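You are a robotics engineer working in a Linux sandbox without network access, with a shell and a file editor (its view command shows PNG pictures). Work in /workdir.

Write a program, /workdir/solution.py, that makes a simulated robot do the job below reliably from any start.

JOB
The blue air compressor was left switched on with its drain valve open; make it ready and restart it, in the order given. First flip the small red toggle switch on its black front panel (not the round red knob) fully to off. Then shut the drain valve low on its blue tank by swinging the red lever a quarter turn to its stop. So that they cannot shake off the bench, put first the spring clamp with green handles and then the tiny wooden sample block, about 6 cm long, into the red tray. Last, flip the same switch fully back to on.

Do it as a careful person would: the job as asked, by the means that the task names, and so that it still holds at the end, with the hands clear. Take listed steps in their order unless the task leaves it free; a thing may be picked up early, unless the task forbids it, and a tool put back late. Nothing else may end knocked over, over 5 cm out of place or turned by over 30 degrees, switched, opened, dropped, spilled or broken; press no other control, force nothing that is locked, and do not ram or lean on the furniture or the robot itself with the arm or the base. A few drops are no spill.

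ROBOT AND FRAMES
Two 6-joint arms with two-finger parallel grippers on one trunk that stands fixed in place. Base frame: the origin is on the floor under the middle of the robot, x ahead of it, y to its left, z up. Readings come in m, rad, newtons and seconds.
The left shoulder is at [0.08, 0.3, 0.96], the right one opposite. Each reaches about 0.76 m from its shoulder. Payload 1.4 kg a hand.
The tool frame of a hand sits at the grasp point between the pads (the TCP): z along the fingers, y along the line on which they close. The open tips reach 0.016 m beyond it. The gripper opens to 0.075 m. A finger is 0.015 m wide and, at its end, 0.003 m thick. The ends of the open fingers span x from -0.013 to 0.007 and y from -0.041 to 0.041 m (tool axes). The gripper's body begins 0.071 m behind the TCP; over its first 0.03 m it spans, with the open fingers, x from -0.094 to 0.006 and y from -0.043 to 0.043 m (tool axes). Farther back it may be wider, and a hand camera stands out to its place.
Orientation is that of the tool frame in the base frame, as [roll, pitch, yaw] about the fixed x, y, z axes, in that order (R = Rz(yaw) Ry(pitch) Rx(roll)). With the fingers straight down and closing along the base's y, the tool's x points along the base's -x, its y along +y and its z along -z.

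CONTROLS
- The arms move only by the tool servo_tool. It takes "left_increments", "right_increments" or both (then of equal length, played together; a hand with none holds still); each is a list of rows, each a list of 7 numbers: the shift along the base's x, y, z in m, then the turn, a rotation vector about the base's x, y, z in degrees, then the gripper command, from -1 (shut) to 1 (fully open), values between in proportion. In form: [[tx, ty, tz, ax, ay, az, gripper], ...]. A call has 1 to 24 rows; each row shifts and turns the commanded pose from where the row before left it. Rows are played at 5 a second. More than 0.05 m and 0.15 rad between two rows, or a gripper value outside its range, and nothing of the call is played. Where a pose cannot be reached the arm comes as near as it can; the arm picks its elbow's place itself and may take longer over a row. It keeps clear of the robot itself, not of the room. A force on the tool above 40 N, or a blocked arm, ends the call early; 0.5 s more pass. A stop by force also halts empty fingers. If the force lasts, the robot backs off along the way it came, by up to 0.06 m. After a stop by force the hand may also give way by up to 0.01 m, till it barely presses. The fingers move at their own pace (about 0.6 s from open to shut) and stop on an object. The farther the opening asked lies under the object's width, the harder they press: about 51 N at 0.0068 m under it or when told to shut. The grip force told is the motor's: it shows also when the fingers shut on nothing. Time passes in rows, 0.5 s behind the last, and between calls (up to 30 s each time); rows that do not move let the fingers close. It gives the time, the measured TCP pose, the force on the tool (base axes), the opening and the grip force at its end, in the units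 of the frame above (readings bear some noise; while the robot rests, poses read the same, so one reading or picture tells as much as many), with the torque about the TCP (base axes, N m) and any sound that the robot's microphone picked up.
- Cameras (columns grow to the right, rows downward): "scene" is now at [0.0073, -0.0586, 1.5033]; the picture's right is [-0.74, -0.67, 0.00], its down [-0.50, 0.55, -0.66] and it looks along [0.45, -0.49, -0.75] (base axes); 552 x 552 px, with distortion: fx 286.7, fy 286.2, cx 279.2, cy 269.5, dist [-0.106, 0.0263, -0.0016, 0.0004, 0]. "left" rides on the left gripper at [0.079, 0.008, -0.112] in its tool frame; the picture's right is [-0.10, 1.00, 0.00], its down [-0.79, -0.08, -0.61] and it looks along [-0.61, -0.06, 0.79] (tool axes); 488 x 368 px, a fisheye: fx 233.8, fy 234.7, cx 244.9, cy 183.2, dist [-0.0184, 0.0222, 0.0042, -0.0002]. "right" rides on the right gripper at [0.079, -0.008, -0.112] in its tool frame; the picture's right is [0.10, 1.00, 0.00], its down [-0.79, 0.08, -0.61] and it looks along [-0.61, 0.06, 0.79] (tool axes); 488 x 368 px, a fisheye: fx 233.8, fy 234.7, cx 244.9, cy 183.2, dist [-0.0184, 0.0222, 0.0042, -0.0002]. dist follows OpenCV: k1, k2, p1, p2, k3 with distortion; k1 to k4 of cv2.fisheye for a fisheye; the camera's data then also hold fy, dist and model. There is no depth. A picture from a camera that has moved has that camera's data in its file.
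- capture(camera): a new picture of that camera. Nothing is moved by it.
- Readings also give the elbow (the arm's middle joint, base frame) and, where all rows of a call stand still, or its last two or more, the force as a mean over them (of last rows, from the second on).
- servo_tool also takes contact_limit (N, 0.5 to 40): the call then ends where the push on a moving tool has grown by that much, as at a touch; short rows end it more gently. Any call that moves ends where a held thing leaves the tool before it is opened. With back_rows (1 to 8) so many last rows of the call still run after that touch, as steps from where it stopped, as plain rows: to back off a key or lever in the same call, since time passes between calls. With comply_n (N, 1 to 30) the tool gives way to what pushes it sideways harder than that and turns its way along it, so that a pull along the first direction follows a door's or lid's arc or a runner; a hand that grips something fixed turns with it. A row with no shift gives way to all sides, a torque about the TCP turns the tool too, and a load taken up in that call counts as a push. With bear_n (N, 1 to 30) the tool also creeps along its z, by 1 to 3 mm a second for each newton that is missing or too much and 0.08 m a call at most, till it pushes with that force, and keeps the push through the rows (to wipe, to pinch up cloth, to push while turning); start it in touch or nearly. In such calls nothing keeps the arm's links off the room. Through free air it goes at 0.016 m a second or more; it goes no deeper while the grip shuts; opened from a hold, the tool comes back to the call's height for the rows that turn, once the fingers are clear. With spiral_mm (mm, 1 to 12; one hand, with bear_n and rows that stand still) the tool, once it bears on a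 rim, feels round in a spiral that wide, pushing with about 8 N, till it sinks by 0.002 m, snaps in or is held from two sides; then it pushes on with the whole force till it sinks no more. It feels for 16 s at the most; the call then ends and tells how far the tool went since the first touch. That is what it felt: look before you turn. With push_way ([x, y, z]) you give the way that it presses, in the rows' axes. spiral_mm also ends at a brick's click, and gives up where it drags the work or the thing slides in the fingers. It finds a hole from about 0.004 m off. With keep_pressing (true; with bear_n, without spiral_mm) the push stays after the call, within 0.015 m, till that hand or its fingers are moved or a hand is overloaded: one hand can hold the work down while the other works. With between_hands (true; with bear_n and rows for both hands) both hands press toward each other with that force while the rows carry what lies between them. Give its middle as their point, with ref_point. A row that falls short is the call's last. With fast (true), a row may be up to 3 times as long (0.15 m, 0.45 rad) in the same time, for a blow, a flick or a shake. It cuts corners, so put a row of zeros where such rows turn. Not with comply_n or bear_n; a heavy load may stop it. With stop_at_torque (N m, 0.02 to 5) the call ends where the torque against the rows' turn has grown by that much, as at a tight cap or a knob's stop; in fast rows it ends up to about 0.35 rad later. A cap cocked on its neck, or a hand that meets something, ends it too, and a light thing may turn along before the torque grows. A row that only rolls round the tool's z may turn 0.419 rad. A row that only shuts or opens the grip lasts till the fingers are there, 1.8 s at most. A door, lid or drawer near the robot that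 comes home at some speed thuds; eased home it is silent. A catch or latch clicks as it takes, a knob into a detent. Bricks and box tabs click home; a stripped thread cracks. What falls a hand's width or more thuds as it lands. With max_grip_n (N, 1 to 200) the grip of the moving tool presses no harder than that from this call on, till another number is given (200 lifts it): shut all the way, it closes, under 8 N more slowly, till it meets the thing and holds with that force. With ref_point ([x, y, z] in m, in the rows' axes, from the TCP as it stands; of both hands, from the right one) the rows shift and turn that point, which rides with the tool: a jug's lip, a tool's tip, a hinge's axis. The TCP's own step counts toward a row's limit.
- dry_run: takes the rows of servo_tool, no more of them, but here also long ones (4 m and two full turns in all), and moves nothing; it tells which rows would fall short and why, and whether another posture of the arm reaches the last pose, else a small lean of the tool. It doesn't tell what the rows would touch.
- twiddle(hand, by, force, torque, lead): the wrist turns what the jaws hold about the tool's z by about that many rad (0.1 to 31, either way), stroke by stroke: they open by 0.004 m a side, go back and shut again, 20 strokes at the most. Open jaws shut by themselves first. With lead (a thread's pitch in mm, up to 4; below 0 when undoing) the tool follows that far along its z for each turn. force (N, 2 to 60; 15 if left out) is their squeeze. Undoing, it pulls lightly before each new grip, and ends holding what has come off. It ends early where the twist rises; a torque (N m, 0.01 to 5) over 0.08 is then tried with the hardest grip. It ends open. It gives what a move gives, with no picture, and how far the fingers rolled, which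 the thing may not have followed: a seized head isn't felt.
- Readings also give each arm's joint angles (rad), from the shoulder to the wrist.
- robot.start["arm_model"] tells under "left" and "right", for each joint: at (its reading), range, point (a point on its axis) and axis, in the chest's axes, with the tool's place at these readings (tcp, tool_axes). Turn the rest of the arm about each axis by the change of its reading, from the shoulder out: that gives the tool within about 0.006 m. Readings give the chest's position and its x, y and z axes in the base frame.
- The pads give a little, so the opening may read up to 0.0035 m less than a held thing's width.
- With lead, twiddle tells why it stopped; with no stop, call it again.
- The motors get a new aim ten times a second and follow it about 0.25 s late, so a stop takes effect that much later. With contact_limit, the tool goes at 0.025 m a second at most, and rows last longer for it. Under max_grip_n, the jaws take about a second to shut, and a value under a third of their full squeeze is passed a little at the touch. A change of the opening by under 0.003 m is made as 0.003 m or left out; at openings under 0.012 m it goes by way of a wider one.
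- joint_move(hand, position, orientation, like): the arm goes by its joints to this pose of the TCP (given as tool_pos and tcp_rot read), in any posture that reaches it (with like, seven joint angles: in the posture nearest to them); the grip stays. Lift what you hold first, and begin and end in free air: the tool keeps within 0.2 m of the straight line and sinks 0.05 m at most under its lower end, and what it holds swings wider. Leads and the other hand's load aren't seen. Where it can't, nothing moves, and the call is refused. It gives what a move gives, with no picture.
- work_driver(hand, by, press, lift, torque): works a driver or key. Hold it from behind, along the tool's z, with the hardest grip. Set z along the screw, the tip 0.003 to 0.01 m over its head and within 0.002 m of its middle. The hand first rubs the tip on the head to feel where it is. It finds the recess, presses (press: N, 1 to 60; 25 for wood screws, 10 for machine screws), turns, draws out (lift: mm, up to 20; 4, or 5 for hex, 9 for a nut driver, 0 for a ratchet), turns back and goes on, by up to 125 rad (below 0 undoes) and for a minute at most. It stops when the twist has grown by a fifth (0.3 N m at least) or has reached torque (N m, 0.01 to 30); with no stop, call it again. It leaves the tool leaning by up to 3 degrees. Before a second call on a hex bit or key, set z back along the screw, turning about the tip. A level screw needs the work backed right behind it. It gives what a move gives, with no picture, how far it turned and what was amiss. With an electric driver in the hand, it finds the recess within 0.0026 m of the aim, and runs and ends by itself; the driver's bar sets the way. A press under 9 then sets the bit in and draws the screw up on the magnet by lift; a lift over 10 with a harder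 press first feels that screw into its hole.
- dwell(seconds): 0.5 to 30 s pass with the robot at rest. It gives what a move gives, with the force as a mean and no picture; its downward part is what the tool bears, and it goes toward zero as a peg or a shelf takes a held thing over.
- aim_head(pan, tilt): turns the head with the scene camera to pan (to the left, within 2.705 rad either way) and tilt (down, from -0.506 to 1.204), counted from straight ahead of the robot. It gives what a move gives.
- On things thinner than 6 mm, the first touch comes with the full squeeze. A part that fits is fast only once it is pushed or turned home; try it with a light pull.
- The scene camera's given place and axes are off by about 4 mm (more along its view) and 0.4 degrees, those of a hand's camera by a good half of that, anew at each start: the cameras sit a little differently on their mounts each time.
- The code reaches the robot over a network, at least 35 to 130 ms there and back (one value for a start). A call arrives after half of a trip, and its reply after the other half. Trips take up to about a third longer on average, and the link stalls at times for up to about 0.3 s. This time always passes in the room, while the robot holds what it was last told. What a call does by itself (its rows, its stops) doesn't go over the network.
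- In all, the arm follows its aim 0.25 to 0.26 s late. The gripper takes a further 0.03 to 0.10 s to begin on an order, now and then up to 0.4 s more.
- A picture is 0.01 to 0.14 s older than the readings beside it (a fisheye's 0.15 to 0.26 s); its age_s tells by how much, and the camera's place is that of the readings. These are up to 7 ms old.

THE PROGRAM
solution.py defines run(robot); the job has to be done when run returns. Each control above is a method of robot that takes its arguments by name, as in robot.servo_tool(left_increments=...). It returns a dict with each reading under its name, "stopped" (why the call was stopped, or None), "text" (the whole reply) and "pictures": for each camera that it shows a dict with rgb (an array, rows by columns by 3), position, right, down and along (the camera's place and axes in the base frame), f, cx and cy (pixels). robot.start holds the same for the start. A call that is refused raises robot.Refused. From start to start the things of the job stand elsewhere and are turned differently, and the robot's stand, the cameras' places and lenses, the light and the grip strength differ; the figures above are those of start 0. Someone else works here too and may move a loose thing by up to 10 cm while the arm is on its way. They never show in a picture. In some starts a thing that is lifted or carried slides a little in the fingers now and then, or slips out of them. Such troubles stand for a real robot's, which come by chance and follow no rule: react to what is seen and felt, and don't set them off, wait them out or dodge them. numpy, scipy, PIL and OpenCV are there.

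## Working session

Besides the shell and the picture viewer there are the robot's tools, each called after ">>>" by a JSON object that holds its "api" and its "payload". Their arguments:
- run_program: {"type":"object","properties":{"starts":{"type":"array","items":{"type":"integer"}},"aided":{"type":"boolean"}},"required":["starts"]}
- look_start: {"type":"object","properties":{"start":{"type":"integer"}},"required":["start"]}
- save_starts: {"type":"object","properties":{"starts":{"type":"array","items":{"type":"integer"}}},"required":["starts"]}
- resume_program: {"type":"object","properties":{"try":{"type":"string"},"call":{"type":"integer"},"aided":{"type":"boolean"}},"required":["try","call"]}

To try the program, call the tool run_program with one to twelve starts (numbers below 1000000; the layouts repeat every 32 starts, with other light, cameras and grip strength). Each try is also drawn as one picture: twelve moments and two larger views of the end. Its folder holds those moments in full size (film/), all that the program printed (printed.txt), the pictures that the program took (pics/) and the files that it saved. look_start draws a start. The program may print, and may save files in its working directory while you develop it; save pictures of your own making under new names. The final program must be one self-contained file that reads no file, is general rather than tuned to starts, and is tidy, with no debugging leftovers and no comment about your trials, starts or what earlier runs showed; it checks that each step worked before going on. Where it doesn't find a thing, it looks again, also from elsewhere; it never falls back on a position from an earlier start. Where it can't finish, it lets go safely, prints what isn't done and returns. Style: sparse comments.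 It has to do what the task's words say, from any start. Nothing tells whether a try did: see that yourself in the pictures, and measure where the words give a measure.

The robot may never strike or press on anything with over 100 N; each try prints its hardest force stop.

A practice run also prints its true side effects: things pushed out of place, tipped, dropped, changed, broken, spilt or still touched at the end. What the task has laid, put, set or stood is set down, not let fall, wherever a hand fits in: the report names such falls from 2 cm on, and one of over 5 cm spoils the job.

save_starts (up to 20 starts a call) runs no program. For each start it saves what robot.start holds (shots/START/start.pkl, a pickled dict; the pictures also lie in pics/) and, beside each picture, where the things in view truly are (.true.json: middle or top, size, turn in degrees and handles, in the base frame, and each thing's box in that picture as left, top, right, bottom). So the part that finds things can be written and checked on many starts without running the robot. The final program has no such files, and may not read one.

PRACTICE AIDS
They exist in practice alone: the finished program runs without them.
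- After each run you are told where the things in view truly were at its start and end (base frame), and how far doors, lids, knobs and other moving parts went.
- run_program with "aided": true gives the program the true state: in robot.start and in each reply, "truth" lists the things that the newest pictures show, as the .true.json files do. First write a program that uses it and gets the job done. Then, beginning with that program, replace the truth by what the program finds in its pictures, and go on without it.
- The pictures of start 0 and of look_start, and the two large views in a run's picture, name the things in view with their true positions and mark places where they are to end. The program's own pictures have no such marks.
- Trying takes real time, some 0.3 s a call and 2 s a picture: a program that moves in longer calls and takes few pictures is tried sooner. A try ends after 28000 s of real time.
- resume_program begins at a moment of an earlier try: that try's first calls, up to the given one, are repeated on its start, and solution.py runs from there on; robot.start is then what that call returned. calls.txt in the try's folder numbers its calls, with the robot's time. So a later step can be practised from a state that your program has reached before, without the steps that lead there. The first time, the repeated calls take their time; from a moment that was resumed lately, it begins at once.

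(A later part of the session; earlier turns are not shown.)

```bash
cd /workdir; ls dev dev/parts; wc -l dev/parts/*
```

```text
dev:
ba.py
ba2.py
ba3.py
ba4.py
blk.py
build.py
cam.py
ed.py
exp2.py
exp3.py
exp4.py
exp5.py
exp6.py
exp_relay.py
front.py
grip.py
harness.py
kin.py
lib.py
mont.py
parts
r27.sh
r41.sh
sheet.py
t10.py
t11.py
t12.py
t13.py
t14.py
t15.py
t16.py
t17.py
t18.py
t19.py
t2.py
t20.py
t21.py
t22.py
t23.py
t24.py
t25.py
t26.py
t27.py
t28.py
t29.py
t3.py
t30.py
t31.py
t32.py
t33.py
t34.py
t35.py
t36.py
t4.py
t40.py
t41.py
t42.py
t43.py
t44.py
t5.py
t6.py
t7.py
t8.py
t9.py
t_kin.py
tab.py
tab2.py
tr.sh

dev/parts:
00_head.py
10_kin.py
20_shapes.py
30_vision.py
40_room.py
50_arm.py
60_world.py
70_controls.py
80_carry.py
90_run.py
   15 dev/parts/00_head.py
   75 dev/parts/10_kin.py
  104 dev/parts/20_shapes.py
  309 dev/parts/30_vision.py
   73 dev/parts/40_room.py
  230 dev/parts/50_arm.py
  241 dev/parts/60_world.py
  140 dev/parts/70_controls.py
  320 dev/parts/80_carry.py
   27 dev/parts/90_run.py
 1534 total
```

```bash
cd /workdir; cat runs/019_start11/trace.txt | head -80; cat dev/exp_relay.py
```

```text
[  1 373.4]    ! capture {'taken': ''} None
[  2 373.4]    ! capture {'taken': ''} None
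[  3 373.4]    ! capture {'taken': ''} None
[  6 375.8]    ! capture {'taken': ''} None
[  9 378.9]    ! capture {'taken': ''} None
[  9 378.9] spot tray [1. 0. 0. 0.] off -3 0 -0
[  9 378.9] spot timber [0. 0. 0. 0.] 
[  9 378.9] spot timber [0. 0. 0. 0.] 
[  9 378.9] spot clamp [0.78 0.7  0.   0.  ] off 44 -4 2
[  9 378.9] spot block [1.   1.   1.   0.49] off -3 1 1
[ 12 394.1]    ! capture {'taken': ''} None
[ 12 394.1] spot tray [1. 0. 0. 0.] off -3 0 -0
[ 12 394.1] spot timber [0. 0. 0. 0.] 
[ 12 394.1] spot block [1. 1. 0. 0.] off -3 1 1
[ 12 394.1] spot clamp [0.78 0.7  0.   0.  ] off 44 -4 2
[ 12 394.1] lookout left 0.47 [-0.78  0.9   0.39  0.99 -0.16  1.78]
[ 12 394.1]  travel left 3 cost 0.23 margin 0.050
[ 14 413.4]   go l 0 [-2.3 -0.3  3.9] 1.3 deg moved [-1774.  1400. -1383.   407.  -194.  1792.] lag [ -2. -15.  76. -67.  -9.  -6.]
[ 16 414.5]    ! capture {'taken': ''} None
[ 16 414.5] look clamp left 0.86 marks 6 [-14. -17. -15.  -5.   9. -41.] dp [-7. -7. 16.] change [-50.   2.  -2.] off -6 -2 -0
[ 16 414.5] spot timber [0. 0. 0. 0.] 
[ 16 414.5] lookout right 0.41 [ 0.73  0.77  0.53  1.16  0.15 -1.74]
[ 16 414.5]  travel left 3 cost 0.23 margin 0.054
[ 18 430.7]   go l 0 [ -0.1   0.5 -15.3] 0.5 deg moved [ 1769. -1429.  1532.  -557.   161. -1739.] lag [  0.  -2.  13. -12.  -4. -14.]
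[ 18 430.7]  travel right 2 cost 0.18 margin 0.029
[ 20 437.2]   go r 0 [ 0.5  1.1 -2.4] 0.1 deg moved [ 1176.  1294. -1229.   603.   139. -1741.] lag [ 3.  9. -8. 10.  4. -5.]
[ 22 438.3]    ! capture {'taken': ''} None
[ 22 438.3] look clamp right 1.02 marks 5 [ 24. -14.  -3.  10.  31.  74.] dp [-10.   3.   8.] change [0. 2. 1.] off -6 0 1
[ 22 438.3] spot timber [0. 0. 0. 0.] 
[ 22 438.3] lookout right 0.25 [ 0.73  0.78  0.51  1.16  0.15 -1.74]
[ 22 438.3]  travel right 2 cost 0.01 margin 0.048
[ 23 443.4]   go r 0 [ 0.  -1.8 -1.6] 0.6 deg moved [-24.  22. -17.  11. -31. -73.] lag [-2. 10. -1. -3. -5. -8.]
[ 25 444.4]    ! capture {'taken': ''} None
[ 25 444.4] look clamp right 1.02 marks 5 [ 32. -16.  -1.  11.  38.  81.] dp [-12.   6.   8.] change [-2.  1. -0.] off -8 1 1
[ 25 444.4] spot timber [0. 0. 0. 0.] 
[ 25 444.4] lookout right 0.24 [ 0.73  0.77  0.53  1.16  0.15 -1.74]
[ 25 444.4]  travel right 2 cost 0.01 margin 0.048
[ 26 449.6]   go r 0 [-0.3  0.6 -2.6] 0.2 deg moved [ -1.  -6.  19. -20.  -5.  -8.] lag [ -4. -17.   6.  -5.  -7. -10.]
[ 28 450.6]    ! capture {'taken': ''} None
[ 28 450.6] look clamp right 1.03 marks 5 [ 34. -17.   4.  10.  41.  85.] dp [-13.   6.   7.] change [-1. -0. -0.] off -9 1 1
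[ 28 450.6] spot timber [0. 0. 0. 0.] 
[ 28 450.6] lookout right 0.24 [ 0.73  0.76  0.54  1.15  0.15 -1.74]
[ 28 450.6]  travel right 2 cost 0.01 margin 0.049
[ 29 455.9]   go r 0 [-0.1  0.7 -1. ] 0.4 deg moved [ -2. -10.  13.  -8.  -6. -11.] lag [ -5. -16.   0.  -0.  -4.  -3.]
[ 31 456.9]    ! capture {'taken': ''} None
[ 31 456.9] look clamp right 1.02 marks 5 [ 34. -19.   8.   7.  43.  84.] dp [-13.   6.   7.] change [-0. -0. -0.] off -9 1 0
[ 31 456.9] spot timber [0. 0. 0. 0.] 
[ 31 456.9] lookout right 0.24 [ 0.73  0.76  0.54  1.15  0.15 -1.74]
[ 31 456.9]  travel right 2 cost 0.01 margin 0.050
[ 32 461.8]   go r 0 [ 0.2  0.3 -0.6] 0.3 deg moved [ -0.   8. -19.  14.  -3.   8.] lag [-2.  6.  6. -6. -0.  2.]
[ 34 462.9]    ! capture {'taken': ''} None
[ 34 462.9] look clamp right 1.02 marks 5 [ 34. -23.   9.   9.  41.  86.] dp [-14.   6.   8.] change [-1. -0.  0.] off -10 1 0
[ 34 462.9] spot timber [0. 0. 0. 0.] 
[ 34 462.9] lookout right 0.24 [ 0.74  0.76  0.55  1.15  0.15 -1.74]
[ 34 462.9]  travel right 2 cost 0.01 margin 0.050
[ 35 467.8]   go r 0 [ 0.7 -0.5 -1.1] 0.2 deg moved [ -0.  -5.  17. -13.   2.   1.] lag [ -1. -17.   5.  -4.   7.   1.]
[ 37 468.9]    ! capture {'taken': ''} None
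[ 37 468.9] look clamp right 1.03 marks 5 [ 35. -23.  14.   4.  44.  88.] dp [-14.   6.   7.] change [-1.  0. -0.] off -10 1 0
[ 37 468.9] spot timber [0. 0. 0. 0.] 
[ 37 468.9] lookout right 0.24 [ 0.74  0.75  0.56  1.15  0.15 -1.74]
[ 37 468.9]  travel right 2 cost 0.01 margin 0.051
[ 38 473.5]   go r 0 [ 0.7 -1.2 -0.9] 0.2 deg moved [-0. -8. 11. -4. -1. -4.] lag [  2. -14.  -6.   5.   7.  -6.]
[ 40 474.6]    ! capture {'taken': ''} None
[ 40 474.6] look clamp right 1.02 marks 5 [ 33. -24.  17.   1.  45.  87.] dp [-13.   5.   7.] change [0. 0. 0.] off -10 1 0
[ 40 474.6] spot timber [0. 0. 0. 0.] 
[ 40 474.6] lookout right 0.24 [ 0.74  0.76  0.55  1.15  0.15 -1.74]
[ 40 474.6]  travel right 2 cost 0.01 margin 0.051
[ 41 479.5]   go r 0 [-0.3 -0.8 -1.7] 0.5 deg moved [ 2.  3. -7. 11. -0. -7.] lag [  0.  10. -10.   4.  -5.  -1.]
[ 43 480.5]    ! capture {'taken': ''} None
[ 43 480.5] look clamp right 1.01 marks 5 [ 32. -25.  20.  -0.  46.  86.] dp [-12.   4.   7.] change [ 0. -0. -0.] off -10 1 0
[ 43 480.5] spot timber [0. 0. 0. 0.] 
[ 43 480.5] lookout right 0.24 [ 0.74  0.76  0.55  1.15  0.15 -1.74]
[ 43 480.5]  travel right 2 cost 0.01 margin 0.051
[ 44 485.4]   go r 0 [ 1.6 -0.1  2.4] 0.2 deg moved [ -2.  17. -44.  24.  -6.   1.] lag [ 3.  4.  9. -4. -0.  9.]
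[ 46 486.4]    ! capture {'taken': ''} None
[ 46 486.4] look clamp right 1.03 marks 5 [ 33. -27.  22.  -1.  46.  86.] dp [-13.   4.   7.] change [-0.  0.  0.] off -10 1 0
[ 46 486.4] spot timber [0. 0. 0. 0.] 
[ 46 486.4] lookout right 0.24 [ 0.74  0.76  0.55  1.15  0.15 -1.74]
[ 46 486.4]  travel right 2 cost 0.01 margin 0.050
[ 47 491.3]   go r 0 [-0.6 -0.5 -3.9] 0.5 deg moved [  2.  -9.  38. -19.   6.   6.] lag [  1. -17.   8.  -9.   2.   6.]
def run(robot):
    start = dict(robot.start)
    start.setdefault('arm_model', pickle.load(open('/workdir/shots/11/start.pkl', 'rb'))['arm_model']) if 'arm_model' not in start else None
    start['pictures'] = {c: robot.capture(camera=c)['pictures'][c] for c in ('left', 'right', 'scene')}
    robot.start = start
    world = World(robot)
    world.angles = np.array([SWITCH_THROW, 0.0]); world.handled = {'clamp', 'block'}
    world.centre = np.array([0.48, 0.19])
    world.survey()
    print(world.forms.get('clamp', CLAMP).slope)
    put_in_tray(world, 'clamp')
    world.employ(None)
```

```bash
cd /workdir/dev/parts; cat 00_head.py 10_kin.py 20_shapes.py 40_room.py
```

```text
"""Switch the compressor off, shut its drain valve, clear clamp and block into the tray, switch it on."""
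import copy
import itertools
from typing import NamedTuple

import cv2
import numpy as np
from scipy.optimize import least_squares
from scipy.spatial.transform import Rotation

UP = np.array([0.0, 0.0, 1.0])
DEG = np.pi / 180
BENCH = 0.88


def rot(axis, angle):
    """Rotation matrices about a base axis (0, 1, 2) for an array of angles."""
    angle = np.asarray(angle, float)
    c, s = np.cos(angle), np.sin(angle)
    i, j = (axis + 1) % 3, (axis + 2) % 3
    R = np.zeros(angle.shape + (3, 3))
    R[..., axis, axis] = 1
    R[..., i, i], R[..., i, j], R[..., j, i], R[..., j, j] = c, -s, s, c
    return R


def apply(R, v):
    return np.einsum('...ij,...j->...i', R, v)


def wrap(a, period=2 * np.pi):
    return (a + period / 2) % period - period / 2


LEVEL = rot(1, np.pi / 2)


def tool_rot(yaw, pitch, roll=0.0):
    """Fingers along `yaw`, `pitch` below the horizon; at roll 0 the camera is under them."""
    return rot(2, yaw) @ rot(1, pitch) @ LEVEL @ rot(2, roll)


class Chain:
    """Closed-form kinematics. Angles: pan, shoulder, elbow, wrist pitch, wrist yaw, roll."""

    def __init__(self, model, chest):
        moving = [i for i, (lo, hi) in enumerate(model['range']) if hi > lo]
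        point = np.array(model['point'])[moving] + chest
        axis = np.array(model['axis'])[moving]
        tcp, R = np.array(model['tcp']) + chest, np.array(model['tool_axes']).T
        wrist = point[5] + axis[5] * ((point[4] - point[5]) @ axis[5])
        self.base = np.r_[point[0, :2], point[1, 2]]
        self.links = np.linalg.norm(np.diff([self.base, *point[1:4], wrist], axis=0), axis=1)
        self.offset = R.T @ (tcp - wrist)
        q = self.ik(tcp, R)[0]
        side = rot(2, q[0])[:, 1]
        own = [UP, side, side, side, (rot(2, q[0]) @ rot(1, q[1:4].sum()))[:, 0], R[:, 2]]
        sign = np.sign((axis * own).sum(1))
        span = np.array(model['range'])[moving] - np.array(model['at'])[moving][:, None]
        self.low, self.high = np.sort(q[:, None] + sign[:, None] * span, axis=1).T
        self.low[2] = 0.0

    def ik(self, p, R):
        """Joint angles, and how far the pose lies beyond the stretched arm."""
        a1, a2, a3, a4 = self.links
        w = p - apply(R, self.offset) - self.base
        pan = np.arctan2(w[..., 1], w[..., 0])
        M = rot(2, -pan) @ R
        lean = np.arctan2(M[..., 0, 2], M[..., 2, 2]) % (2 * np.pi)
        yaw = -np.arcsin(np.clip(M[..., 1, 2], -1, 1))
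        roll = np.arctan2(M[..., 1, 0], M[..., 1, 1])
        r = np.hypot(w[..., 0], w[..., 1]) - a1 - a4 * np.sin(lean)
        h = w[..., 2] - a4 * np.cos(lean)
        d = np.hypot(r, h)
        elbow = np.arccos(np.clip((d * d - a2 * a2 - a3 * a3) / (2 * a2 * a3), -1, 1))
        shoulder = np.arctan2(r, h) - np.arctan2(a3 * np.sin(elbow), a2 + a3 * np.cos(elbow))
        return np.stack([pan, shoulder, elbow, lean - shoulder - elbow, yaw, roll], -1), d - a2 - a3

    def joints(self, q):
        """Places of shoulder, elbow and the two wrist joints."""
        lean = np.cumsum(q[..., 1:4], -1)
        r = self.links[0] + np.cumsum(self.links[1:] * np.sin(lean), -1)
        h = np.cumsum(self.links[1:] * np.cos(lean), -1)
        r = np.concatenate([np.full_like(r[..., :1], self.links[0]), r], -1)
        h = np.concatenate([np.zeros_like(h[..., :1]), h], -1)
        return self.base + np.stack([r * np.cos(q[..., :1]), r * np.sin(q[..., :1]), h], -1)

    def fk(self, q):
        R = rot(2, q[..., 0]) @ rot(1, q[..., 1:4].sum(-1)) @ rot(0, q[..., 4]) @ rot(2, q[..., 5])
        return self.joints(q)[..., 3, :] + apply(R, self.offset), R


# Shapes: lists of (colour channel, corners of a convex part), nearest part first. Heights count from the bench top.

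def box(x, y, z):
    return np.array(list(itertools.product(x, y, z)), float)


def prism(outline, heights):
    return np.array([(x, y, z) for x, y in outline for z in heights], float)


def ring(x, y, z, radius, n=20):
    t = np.arange(n) * 2 * np.pi / n
    return np.stack([np.full(n, x), y + radius * np.cos(t), z + radius * np.sin(t)], -1)


def rounded(hx, hy, radius):
    return [(sx * (hx - radius + radius * np.cos(t)), sy * (hy - radius + radius * np.sin(t)))
            for sx in (-1, 1) for sy in (-1, 1) for t in np.linspace(0, np.pi / 2, 4)]


def placed(points, pose):
    return points @ rot(2, pose[2]).T + [pose[0], pose[1], BENCH]


def shifted(p, R, old, new):
    """A hand pose that keeps its place to a thing which goes from one pose to another."""
    turn = rot(2, new[2] - old[2])
    return apply(turn, p - [*old[:2], 0]) + [*new[:2], 0], turn @ R


# The compressor's frame lies under the middle of its panel, x into it. The switch's angle counts upward,
# the lever's from shut (pointing right) to open (upright).
SWITCH_PIVOT = np.array([0.0, -0.09, 0.178])
VALVE_PIVOT = np.array([-0.0077, -0.06, 0.052])
SWITCH_THROW = 24 * DEG
PADDLE = box((-0.0258, -0.0015), (-0.0066, 0.0066), (-0.0028, 0.0028))
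LEVER = box((-0.0034, 0.0034), (-0.044, 0.0055), (-0.0066, 0.0066))
KNOB = np.vstack([ring(0, 0, 0.178, 0.0173), ring(-0.0095, 0, 0.178, 0.0173),
                  box((-0.02,), (0,), (-0.017, 0.017)) @ rot(0, 45 * DEG).T + [0, 0, 0.178]])
GAUGES = [ring(-0.0104, y, 0.2404, 0.02) for y in (-0.06, 0.06)]
HOUSING = np.array([(x, y, z + 0.2153) for x, less in ((0.0048, 0.0045), (0.0093, 0), (0.146, 0))
                    for y, z in rounded(0.1276 - less, 0.0631 - less, 0.012 - less)])
TANK_X, TANK_Z, TANK_R, TANK_HALF, TANK_CAP = 0.08, 0.094, 0.065, 0.118, 0.053
TANK = np.array([(TANK_X + TANK_R * np.cos(b) * np.cos(a), side * (TANK_HALF + TANK_CAP * np.sin(b)),
                  TANK_Z + TANK_R * np.cos(b) * np.sin(a))
                 for side in (-1, 1) for b in np.linspace(0, 1.45, 7) for a in np.arange(32) * np.pi / 16])


def compressor_shape(switch, lever):
    return [('red', PADDLE @ rot(1, switch).T + SWITCH_PIVOT), ('red', LEVER @ rot(0, -lever).T + VALVE_PIVOT),
            ('red', KNOB), ('bright', GAUGES[0]), ('bright', GAUGES[1]), ('black', HOUSING), ('blue', TANK)]


class Thing(NamedTuple):
    name: str
    shape: list
    known_by: int  # how many of its parts have edges that can be relied on
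    period: float  # the turn after which it looks the same
    pixel: float  # how finely it is searched for
    grips: tuple = ()  # (place along its x, heading of the jaws, width)
    slope: float = 0.0  # by which it is tipped about its y when it leans on the tray's rim
    rise: float = 0.0  # by which that raises its frame


TRAY_HALF, TRAY_FLOOR_HALF, TRAY_TOP, TRAY_FLOOR = (0.1244, 0.0893), (0.1188, 0.084), 0.0605, 0.004
TRAY = Thing('tray', [('rosy', np.vstack([prism(rounded(*TRAY_HALF, 0.016), (TRAY_TOP - 0.004, TRAY_TOP)),
                                          prism(rounded(*TRAY_FLOOR_HALF, 0.012), (0.0015,))]))], 1, np.pi, 0.006)
TIMBER = Thing('timber', [('brown', box((-0.08, 0.08), (-0.019, 0.019), (0, 0.089)))], 1, np.pi, 0.005)

# The clamp's frame lies at its pivot, x toward the jaws. It is taken by the head, where a squeeze cannot open it.
HEAD = prism([(x, s * y) for x, y in ((-0.001, 0.019), (0.037, 0.022), (0.062, 0.008)) for s in (-1, 1)], (0.001, 0.019))
HANDLE = prism([(0, 0.010), (0, 0.020), (-0.086, 0.035), (-0.085, 0.043)], (0.002, 0.018))
CLAMP = Thing('clamp', [('dark', HEAD), ('green', HANDLE), ('green', HANDLE * [1, -1, 1])], 3, 2 * np.pi, 0.004,
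              ((0.013, 0.0, 0.041),))


def block(length, width, height):
    top = box((-length / 2, length / 2), (-width / 2, width / 2), (height,))
    return Thing('block', [('pale', top), ('shade', np.vstack([top, top * [1, 1, 0]]))], 1, np.pi, 0.003,
                 ((0.0, 0.0, width), (0.0, np.pi / 2, length)))


def leaning(slope):
    turn = rot(1, slope)
    rise = -(np.vstack([HEAD, HANDLE]) @ turn[2]).min()
    return CLAMP._replace(shape=[(channel, corners @ turn.T + rise * UP) for channel, corners in CLAMP.shape], slope=slope, rise=rise)


# After a fall the clamp may lean on the tray, and the block may lie on its edge or stand on its end.
FORMS = {'clamp': [CLAMP, leaning(25 * DEG), leaning(-25 * DEG)],
         'block': [block(0.059, 0.0295, 0.0175), block(0.059, 0.0175, 0.0295), block(0.0295, 0.0175, 0.059)]}

TIP = np.array([0.0, 0.0, 0.016])


def hand_parts(opening):
    """Convex parts of a hand in its tool frame: two fingers, body, motor, camera, camera bracket."""
    stations = ((0.016, -0.010, 0.003), (-0.005, -0.022, 0.006), (-0.055, -0.08, 0.022), (-0.085, -0.08, 0.022))
    finger = np.vstack([box((back, 0.007), (opening / 2, opening / 2 + thick), (z,)) for z, back, thick in stations])
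    return [finger, finger * [1, -1, 1], box((-0.094, 0.006), (-0.045, 0.045), (-0.1, -0.071)),
            box((-0.072, -0.016), (-0.028, 0.028), (-0.18, -0.1)), box((0.074, 0.102), (-0.018, 0.018), (-0.138, -0.11)),
            box((-0.016, 0.074), (-0.008, 0.008), (-0.13, -0.12))]


# Clearance: a hand is a cloud of points, a thing on the bench a few boxes (x, y, z ranges in its own frame).

PADDLE_BOX = ((-0.025, 0.0), (-0.097, -0.083), (0.164, 0.192))
LEVER_BOX = ((-0.012, 0.03), (-0.105, -0.05), (0.04, 0.096))
BOXES = {
    'compressor': [((0.0, 0.15), (-0.128, 0.128), (0.152, 0.37)), ((-0.012, 0.0), (-0.082, 0.082), (0.22, 0.262)),
                   ((-0.022, 0.0), (-0.02, 0.02), (0.158, 0.198)), ((-0.03, 0.0), (0.08, 0.12), (0.15, 0.2)),
                   ((0.015, 0.145), (-0.172, 0.172), (0.0, 0.16)), ((0.006, 0.15), (-0.132, -0.104), (0.0, 0.028)),
                   PADDLE_BOX, LEVER_BOX],
    'tray': [((-0.124, 0.124), sorted((s * 0.081, s * 0.089)), (0.0, TRAY_TOP)) for s in (-1, 1)] +
            [(sorted((s * 0.115, s * 0.124)), (-0.089, 0.089), (0.0, TRAY_TOP)) for s in (-1, 1)],
    'timber': [((-0.08, 0.08), (-0.019, 0.019), (0.0, 0.089))],
    'clamp': [((-0.02, 0.062), (-0.024, 0.024), (0.0, 0.02)), ((-0.055, -0.02), (-0.034, 0.034), (0.0, 0.02)),
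              ((-0.087, -0.055), (-0.044, 0.044), (0.0, 0.02))],
    'block': [((-0.03, 0.03), (-0.015, 0.015), (0.0, 0.019))]}
# Unknown things are taken to be low where the work is done, and tall to either side of it.
CLUTTER = 0.06
BOXES['compressor'] += [((-0.6, 0.2), sorted((s * 0.43, s * 1.2)), (0.0, 0.16)) for s in (-1, 1)]
LINK_RADIUS = 0.05
HOVER = 0.1


def lattice(corners, step=0.025):
    """Points over the faces of the box around these corners."""
    low, high = corners.min(0), corners.max(0)
    points = box(*(np.linspace(a, b, int((b - a) / step) + 2) for a, b in zip(low, high)))
    return points[(np.isclose(points, low) | np.isclose(points, high)).any(1)]


def pieces(x, y, z, step=0.04):
    """A box cut up so that a fisheye hardly bends the edges of a piece."""
    xs, ys = (np.linspace(a, b, int((b - a) / step) + 2) for a, b in (x, y))
    return [box(xs[i:i + 2], ys[j:j + 2], z) for i in range(len(xs) - 1) for j in range(len(ys) - 1)]


def hand_points(opening):
    """The points of the fingers, and those of the rest of the hand."""
    finger, _, *rest = hand_parts(opening)
    stations = finger.reshape(4, 4, 3)
    rings = np.vstack([np.linspace(a, b, 4, endpoint=False) for a, b in zip(stations[:2], stations[1:])])
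    finger = np.vstack([rings.reshape(-1, 3), (rings[:, 1] + rings[:, 3]) / 2])
    return np.vstack([finger, finger * [1, -1, 1]]), np.vstack([lattice(part) for part in rest])


def box_distances(points, name, pose, without=()):
    """For each box of a thing: its ranges, and how far the points lie outside it."""
    x, y, z = np.moveaxis(((points - [*pose[:2], BENCH]) @ rot(2, pose[2])).astype(np.float32), -1, 0)
    for ranges in BOXES[name]:
        if ranges not in without:
            dx, dy, dz = (np.maximum(low - v, v - high) for v, (low, high) in zip((x, y, z), ranges))
            outside = np.sqrt(np.maximum(dx, 0) ** 2 + np.maximum(dy, 0) ** 2 + np.maximum(dz, 0) ** 2)
            yield ranges, outside + np.minimum(np.maximum(np.maximum(dx, dy), dz), 0)


def distance(points, poses, without=()):
    """From each point to the nearest box of the things at these poses."""
    nearest = np.full(points.shape[:-1], 1.0, np.float32)
    for name, pose in poses.items():
        if name not in without:
            for _, outside in box_distances(points, name, pose, without):
                nearest = np.minimum(nearest, outside)
    return nearest


def carried(points, p, R):
    return p[..., None, :] + points @ np.swapaxes(R, -1, -2)


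def short(value, wanted):
    """By what share a value falls short of what is wanted, squared."""
    return np.maximum(1 - value / wanted, 0) ** 2
```

```bash
cd /workdir/dev/parts; cat 30_vision.py
```

```text
# Vision: shapes are laid over a picture and moved until their outlines sit on colour edges.

class View:
    """A picture with its camera. `hidden` marks the pixels that cannot show the bench."""

    def __init__(self, picture):
        self.rgb = picture['rgb']
        self.p = np.array(picture['position'], float)
        self.R = Rotation.from_matrix(np.array([picture[k] for k in ('right', 'down', 'along')]).T).as_matrix()
        self.f, self.c = np.array([picture['f'], picture['fy']]), np.array([picture['cx'], picture['cy']])
        self.k, self.fisheye = np.array(picture['dist'], float), picture['model'] == 'fisheye'
        self.hidden = np.zeros(self.rgb.shape[:2], np.uint8)
        self.maps = colour_maps(self.rgb)
        if self.fisheye:
            v, u = np.indices(self.hidden.shape)
            radius = np.hypot(u - self.c[0], v - self.c[1]).astype(int)
            lit = np.bincount(radius.ravel(), self.rgb.max(2).ravel()) / np.maximum(np.bincount(radius.ravel()), 1)
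            self.hidden[radius > np.nonzero(lit > 25)[0].max(initial=0) - 10] = 1

    def project(self, points):
        Q, k = (points - self.p) @ self.R, self.k
        if self.fisheye:
            r = np.hypot(Q[..., 0], Q[..., 1]) + 1e-12
            t = np.minimum(np.arctan2(r, Q[..., 2]), 1.7)
            return Q[..., :2] * (t * np.polyval([*k[::-1], 1], t * t) / r)[..., None] * self.f + self.c
        x, y = np.moveaxis(Q[..., :2] / np.maximum(Q[..., 2:], 1e-3), -1, 0)
        r2 = np.minimum(x * x + y * y, 4.0)
        g = 1 + r2 * (k[0] + r2 * (k[1] + r2 * k[4]))
        return np.stack([x * g + 2 * k[2] * x * y + k[3] * (r2 + 2 * x * x),
                         y * g + k[2] * (r2 + 2 * y * y) + 2 * k[3] * x * y], -1) * self.f + self.c

    def moved(self, p, R):
        view = copy.copy(self)
        view.p, view.R = p, R
        return view

    def cover(self, mask, points, margin):
        uv = np.clip(self.project(points), -3000, 3000).astype(np.int32)
        hull = cv2.convexHull(uv)
        cv2.fillConvexPoly(mask, hull, 1)
        cv2.polylines(mask, [hull], True, 1, 2 * margin + 1)

    def without(self, parts, margin):
        """The same view with these convex parts hidden."""
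        view = copy.copy(self)
        view.hidden = self.hidden.copy()
        for corners in parts:
            view.cover(view.hidden, corners, margin)
        return view

    def onto_level(self, points, z):
        ray = points - self.p
        return (self.p + ray * ((z - self.p[2]) / np.minimum(ray[..., 2], -1e-6))[..., None])[..., :2]


def colour_maps(rgb):
    """Channels scaled so that a step of 1 is a clear edge of the thing they are named for."""
    r, g, b = np.moveaxis(cv2.GaussianBlur(rgb.astype(np.float32), (0, 0), 0.7), -1, 0)
    total = r + g + b + 30
    light = np.log(total)
    return {'red': np.clip(np.minimum(r - 2 * g + b, r - b) / total, 0, None) / 0.11,
            'rosy': np.clip((r - g) / (np.ptp([r, g, b], axis=0) + 40), 0, None) / 0.22,
            'green': np.clip(np.minimum(g - r, g - b) / total + 0.06, 0, None) / 0.06,
            'blue': np.clip(np.minimum(b - r, 2 * (g - r)) / total + 0.04, 0, None) / 0.12,
            'bright': light / 0.5, 'shade': -light / 0.2, 'dark': -np.log(r + 15) / 0.25,
            'pale': np.log((b + 10) / (r + 10) ** 0.7) / 0.1, 'glare': (b > 240).astype(np.float32),
            'brown': np.log((r + 10) / (g + 10)) / 0.05, 'black': -np.log(np.maximum(r, b) + 15) / 0.3}


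def sample(image, uv, outside=0.0):
    flat = uv.reshape(-1, uv.shape[-2], 2).astype(np.float32)
    return cv2.remap(image, flat[..., 0], flat[..., 1], cv2.INTER_LINEAR, borderValue=outside).reshape(uv.shape[:-1])


def inside(polygon, points):
    edge = np.roll(polygon, -1, 0) - polygon
    rel = points[:, None] - polygon
    return (edge[:, 0] * rel[..., 1] - edge[:, 1] * rel[..., 0] > 0).all(1)


class Outline:
    """Points along the silhouettes of a shape's parts, each a mix of two corners."""

    def __init__(self, view, shape, step):
        corners = np.vstack([c for _, c in shape])
        axis = corners.mean(0) - view.p
        axis /= np.linalg.norm(axis)
        across = np.cross(axis, view.R[:, 1])
        across /= -np.linalg.norm(across)
        ray = corners - view.p
        flat = ray @ np.stack([across, np.cross(axis, across)], -1) / np.maximum(ray @ axis, 1e-3)[:, None]
        uv = view.project(corners)
        pieces, fronts, first = [], [], 0
        for part, (channel, own) in enumerate(shape):
            a = first + cv2.convexHull(flat[first:first + len(own)].astype(np.float32), returnPoints=False)[:, 0]
            b, first = np.roll(a, -1), first + len(own)
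            ends = np.r_[0, np.cumsum(np.linalg.norm(uv[a] - uv[b], axis=1) + 1e-6)]
            n = int(np.clip(ends[-1] / step, 12, 120))
            at = (np.arange(n) + 0.5) * ends[-1] / n
            k = np.searchsorted(ends, at) - 1
            t = (at - ends[k]) / np.diff(ends)[k]
            points = corners[a[k]] + t[:, None] * (corners[b[k]] - corners[a[k]]) - view.p
            points = points @ np.stack([across, np.cross(axis, across)], -1) / np.maximum(points @ axis, 1e-3)[:, None]
            points += 0.02 * (points - flat[a].mean(0)) * (1 if channel != 'shade' else -1)
            keep = np.full(n, channel is not None)
            for front in fronts:
                keep &= ~inside(front, points)
            fronts.append(flat[a])
            pieces.append((np.full(n, part)[keep], a[k][keep], b[k][keep], t[keep]))
        self.part, self.a, self.b, self.t = map(np.concatenate, zip(*pieces))
        self.channels = [channel for channel, _ in shape]

    def points(self, shape, ahead=0.0):
        corners = np.vstack([c for _, c in shape])
        return corners[self.a] + (self.t + ahead)[:, None] * (corners[self.b] - corners[self.a])

    def drawn(self, shape, project):
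        """Places and outward normals."""
        uv = project(self.points(shape))
        d = project(self.points(shape, 0.01)) - uv
        return uv, np.stack([d[:, 1], -d[:, 0]], -1) / (np.linalg.norm(d, axis=1, keepdims=True) + 1e-12)

    def read(self, maps, uv):
        """Each point's own channel at uv (points, n, 2)."""
        values = np.zeros(uv.shape[:-1], np.float32)
        for part in np.unique(self.part):
            values[self.part == part] = sample(maps[self.channels[part]], uv[self.part == part])
        return values

    def contrast(self, maps, hidden, uv, normal, gap):
        """How clear the edge is (-1 to 1) and whether it is in sight, at uv (points, n, 2)."""
        inner, outer = uv - gap * normal[:, None], uv + gap * normal[:, None]
        seen = sample(hidden.astype(np.float32), uv, 1.0) < 0.01
        return np.clip(self.read(maps, inner) - self.read(maps, outer), -1, 1) * seen, seen


def at_pose(shape, pose):
    return [(channel, placed(corners, pose)) for channel, corners in shape]


def blurred(maps, shape, sigma):
    return {c: cv2.GaussianBlur(maps[c], (0, 0), sigma) for c, _ in shape if c}


def grid(reach, step):
    line = np.arange(-int(reach / step), int(reach / step) + 1) * step
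    return np.stack(np.meshgrid(line, line), -1).reshape(-1, 2).astype(float)


def match(view, shape):
    """Per part: the mean clearness of its outline in sight, and the share of the outline that is in sight."""
    outline = Outline(view, shape, 3)
    uv, normal = outline.drawn(shape, view.project)
    value, seen = outline.contrast(view.maps, view.hidden, uv[:, None], normal, 2.0)
    total, count, sight = (np.bincount(outline.part, w, len(shape)) for w in (value[:, 0], None, seen[:, 0]))
    return total / np.maximum(sight, 1), sight / np.maximum(count, 1)


def likeness(view, shape, least_sight, in_glare=0.0):
    """How well a shape fits all round: half its outline's mean clearness, half that of the worst stretch."""
    outline = Outline(view, shape, 1.5)
    uv, normal = outline.drawn(shape, view.project)
    slack = 0.0012 * view.f[0] / np.linalg.norm(shape[0][1].mean(0) - view.p)
    probes = uv[:, None] + np.linspace(-slack, slack, 5)[:, None] * normal[:, None]
    value, seen = outline.contrast(view.maps, view.hidden, probes, normal, 2.0)
    seen = seen.all(1)
    if seen.mean() < least_sight:
        return 0.0
    value = np.where(sample(view.maps['glare'], uv - 2 * normal) > 0.5, np.maximum(value.max(1), in_glare), value.max(1))[seen]
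    window = np.ones(len(value) * len(shape) // 7 + 1)
    return (value.mean() + np.convolve(np.tile(value, 2), window / len(window), 'valid').min()) / 2


def refine(model, x, mean, sigma, reaches=(7, 5, 3, 2)):
    """Fits x to the edges nearby; model(x) gives (view, shape), and x has a prior (mean, sigma)."""
    x, mean, sigma = (np.array(v, float) for v in (x, mean, sigma))
    for reach in reaches:
        view, shape = model(x)
        outline = Outline(view, shape, 3)
        uv, normal = outline.drawn(shape, view.project)
        along = np.arange(-reach, reach + 0.1, 0.5)
        probes = uv[:, None] + along[:, None] * normal[:, None]
        drop = outline.read(view.maps, probes - normal[:, None]) - outline.read(view.maps, probes + normal[:, None])
        best = np.clip((drop * np.exp(-0.5 * (along / reach) ** 2)).argmax(1), 1, len(along) - 2)
        before, peak, after = (drop[np.arange(len(uv)), best + i] for i in (-1, 0, 1))
        offset = along[best] + np.clip(0.25 * (before - after) / np.minimum(before - 2 * peak + after, -1e-6), -0.5, 0.5)
        weight = np.clip(peak / 0.5 - 0.3, 0, 1) * (sample(view.hidden.astype(np.float32), probes, 1.0).max(1) < 0.01)
        J = np.zeros((len(uv), len(x)))
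        for i, nudge in enumerate(np.eye(len(x)) * 1e-4):
            moved_view, moved = model(x + nudge)
            J[:, i] = ((moved_view.project(outline.points(moved)) - uv) * normal).sum(1) / 1e-4
        step = np.zeros(len(x))
        for scale in (reach, reach / 2, reach / 3, reach / 3):
            w = weight * 0.2 / (1 + ((offset - J @ step) / scale) ** 2) ** 2
            step = np.linalg.solve(J.T @ (w[:, None] * J) + np.diag(sigma ** -2), J.T @ (w * offset) + (mean - x) / sigma ** 2)
        x = x + step
    return x


def search(view, shape, centre, reach, yaws, cell=0.09, pixel=0.003, keep=3):
    """Likely poses (x, y, yaw) of a shape on the bench within `reach` of `centre`, best first."""
    corners = np.vstack([c for _, c in shape])
    level = BENCH + corners[:, 2].mean()
    n = int((reach + cell + 2 * np.abs(corners[:, :2]).max()) / pixel)
    floor = grid(n, 1) * pixel + centre
    source = view.project(np.c_[floor, np.full(len(floor), level)]).reshape(2 * n + 1, -1, 2)
    maps = blurred({c: sample(view.maps[c], source) for c, _ in shape if c}, shape, 0.8)
    hidden = sample(view.hidden.astype(np.float32), source, 1.0)
    tiles = 2 * int(np.ceil(reach / (2 * cell) - 0.5)) + 1
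    shifts, found = grid(reach / tiles / pixel + 0.5, 1), []
    for middle in centre + grid(tiles // 2, 1) * 2 * reach / tiles:
        for yaw in yaws:
            posed = at_pose(shape, (*middle, yaw))
            outline = Outline(view, posed, 0.008 * view.f[0] / np.linalg.norm(np.r_[middle, level] - view.p))
            uv, normal = outline.drawn(posed, lambda P: (view.onto_level(P, level) - centre) / pixel + n)
            value, seen = outline.contrast(maps, hidden, uv[:, None] + shifts, -normal, 1.3)
            score = value.sum(0) / np.maximum(seen.sum(0), 0.8 * len(uv))
            found.append((score.max(), (*(middle + shifts[score.argmax()] * pixel), yaw)))
    poses = []
    for _, pose in sorted(found, reverse=True):
        if len(poses) < keep and all(np.hypot(pose[0] - p[0], pose[1] - p[1]) > 0.02 or
                                     abs(wrap(pose[2] - p[2])) > 0.6 for p in poses):
            poses.append(np.array(pose))
    return poses


def align(views, error, doubt, shape):
    """The joint error with which a shape of known place roughly covers its image; views(error) gives the View."""
    view, shifts, best = views(error), grid(54, 3), (-np.inf,)
    maps = blurred(view.maps, shape, 2.0)
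    for roll, ahead in itertools.product((-4 * DEG, 0, 4 * DEG), (-0.015, 0, 0.015)):
        trial = view.moved(view.p + ahead * view.R[:, 2], view.R @ rot(2, roll))
        outline = Outline(trial, shape, 5)
        uv, normal = outline.drawn(shape, trial.project)
        value = outline.contrast(maps, view.hidden, uv[:, None] + shifts, normal, 3.0)[0]
        k = value.mean(0).argmax()
        if value[:, k].mean() > best[0]:
            clear = value[:, k] > 0.3
            best = value[:, k].mean(), outline.points(shape)[clear], uv[clear] + shifts[k]
    _, points, uv = best
    return least_squares(lambda x: np.r_[0.1 * (views(x).project(points) - uv).ravel(), (x - error) / doubt],
                         error, x_scale=0.01).x


def redness(view, shape, part):
    """Sum over a part's image of how far it is red rather than not."""
    mask = np.zeros_like(view.hidden)
    view.cover(mask, shape[part][1], 0)
    return (np.minimum(view.maps['red'][(mask > 0) & (view.hidden == 0)], 1) - 0.5).sum()


def woody(view, corners, brightness, most_red):
    """Whether what these corners enclose is mostly of the colour of wood, and so bright against the picture."""
    mask = np.zeros_like(view.hidden)
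    view.cover(mask, (3 * corners + corners.mean(0)) / 4, 0)
    face = (mask > 0) & (view.hidden == 0)
    r, g, b = view.rgb[face].T.astype(float)
    bright = r + g + b > brightness * np.percentile(view.rgb[::4, ::4].sum(2)[view.hidden[::4, ::4] == 0], 75)
    return (bright & (r > 0.92 * np.maximum(g, b)) & (view.maps['red'][face] < most_red)).sum() > 0.7 * face.sum() + 4


def rating(view, thing, pose, floor=0.0):
    shape = [(channel, corners + floor * UP) for channel, corners in at_pose(thing.shape, pose)]
    if thing.name != 'block':
        return likeness(view, shape, 0.25 if thing is TRAY and view.fisheye else 0.55)
    (_, top), (_, body) = shape
    if not (woody(view, top, 0.6, 0.5) and woody(view, body, 0.2, np.inf)):
        return 0.0
    # Where glare drowns the edges of the top, the shaded sides have to tell.
    return likeness(view, shape[:1], 0.55, 0.8 * match(view, shape)[0][1])


def candidates(view, thing, centre, reach, cell):
    yaws = np.arange(0, thing.period, 10 * DEG)
    return [pose for n in sorted({thing.known_by, len(thing.shape)})
            for pose in search(view, thing.shape[:n], centre, reach, yaws, cell, thing.pixel, 8 if reach > 0.2 else 5)]


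def fitted(view, shape, pose):
    return refine(lambda x: (view, at_pose(shape, x)), pose, pose, (0.05, 0.05, 0.5), (4, 3, 2, 2))


def bench_edge(view, pose):
    """Where the bench ends in front of the compressor, in its frame: at the first long step from light to dark."""
    ahead = np.arange(-0.25, -0.7, -0.004)
    uv = view.project(placed(box(ahead, np.arange(-0.45, 0.45, 0.01), (0,)), pose)).reshape(len(ahead), -1, 2)
    light, seen = sample(view.maps['bright'], uv), sample(view.hidden.astype(np.float32), uv, 1.0) < 0.01
    seen = seen[:-3] & seen[3:]
    drop = (np.clip(light[:-3] - light[3:], -0.25, 0.25) * seen).sum(1) / np.maximum(seen.sum(1), 20)
    return min(ahead[:-3][drop > 0.16][:1], default=-0.7) - 0.015


def find_compressor(view, shape):
    """Its pose, looked for around the bluest spots of the picture, or None."""
    floor = grid(1.2, 0.02)
    blue = cv2.GaussianBlur(np.minimum(view.maps['blue'], 1) * (view.hidden == 0), (0, 0), 5)
    blue = sample(blue, view.project(np.c_[floor, np.full(len(floor), BENCH + TANK_Z)]))
    for _ in range(4):
        seed = floor[blue.argmax()]
        blue[np.linalg.norm(floor - seed, axis=1) < 0.2] = 0
        yaws = np.arctan2(seed[1], seed[0]) + np.arange(-56, 57, 8) * DEG
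        poses = search(view, shape, seed * (1 - 0.08 / max(np.hypot(*seed), 0.1)), 0.13, yaws, 0.05, 0.005, 3)
        for pose in (fitted(view, shape, pose) for pose in poses):
            clear, sight = match(view, at_pose(shape, pose))
            if clear @ sight > 4.3:
                return pose
    return None
```

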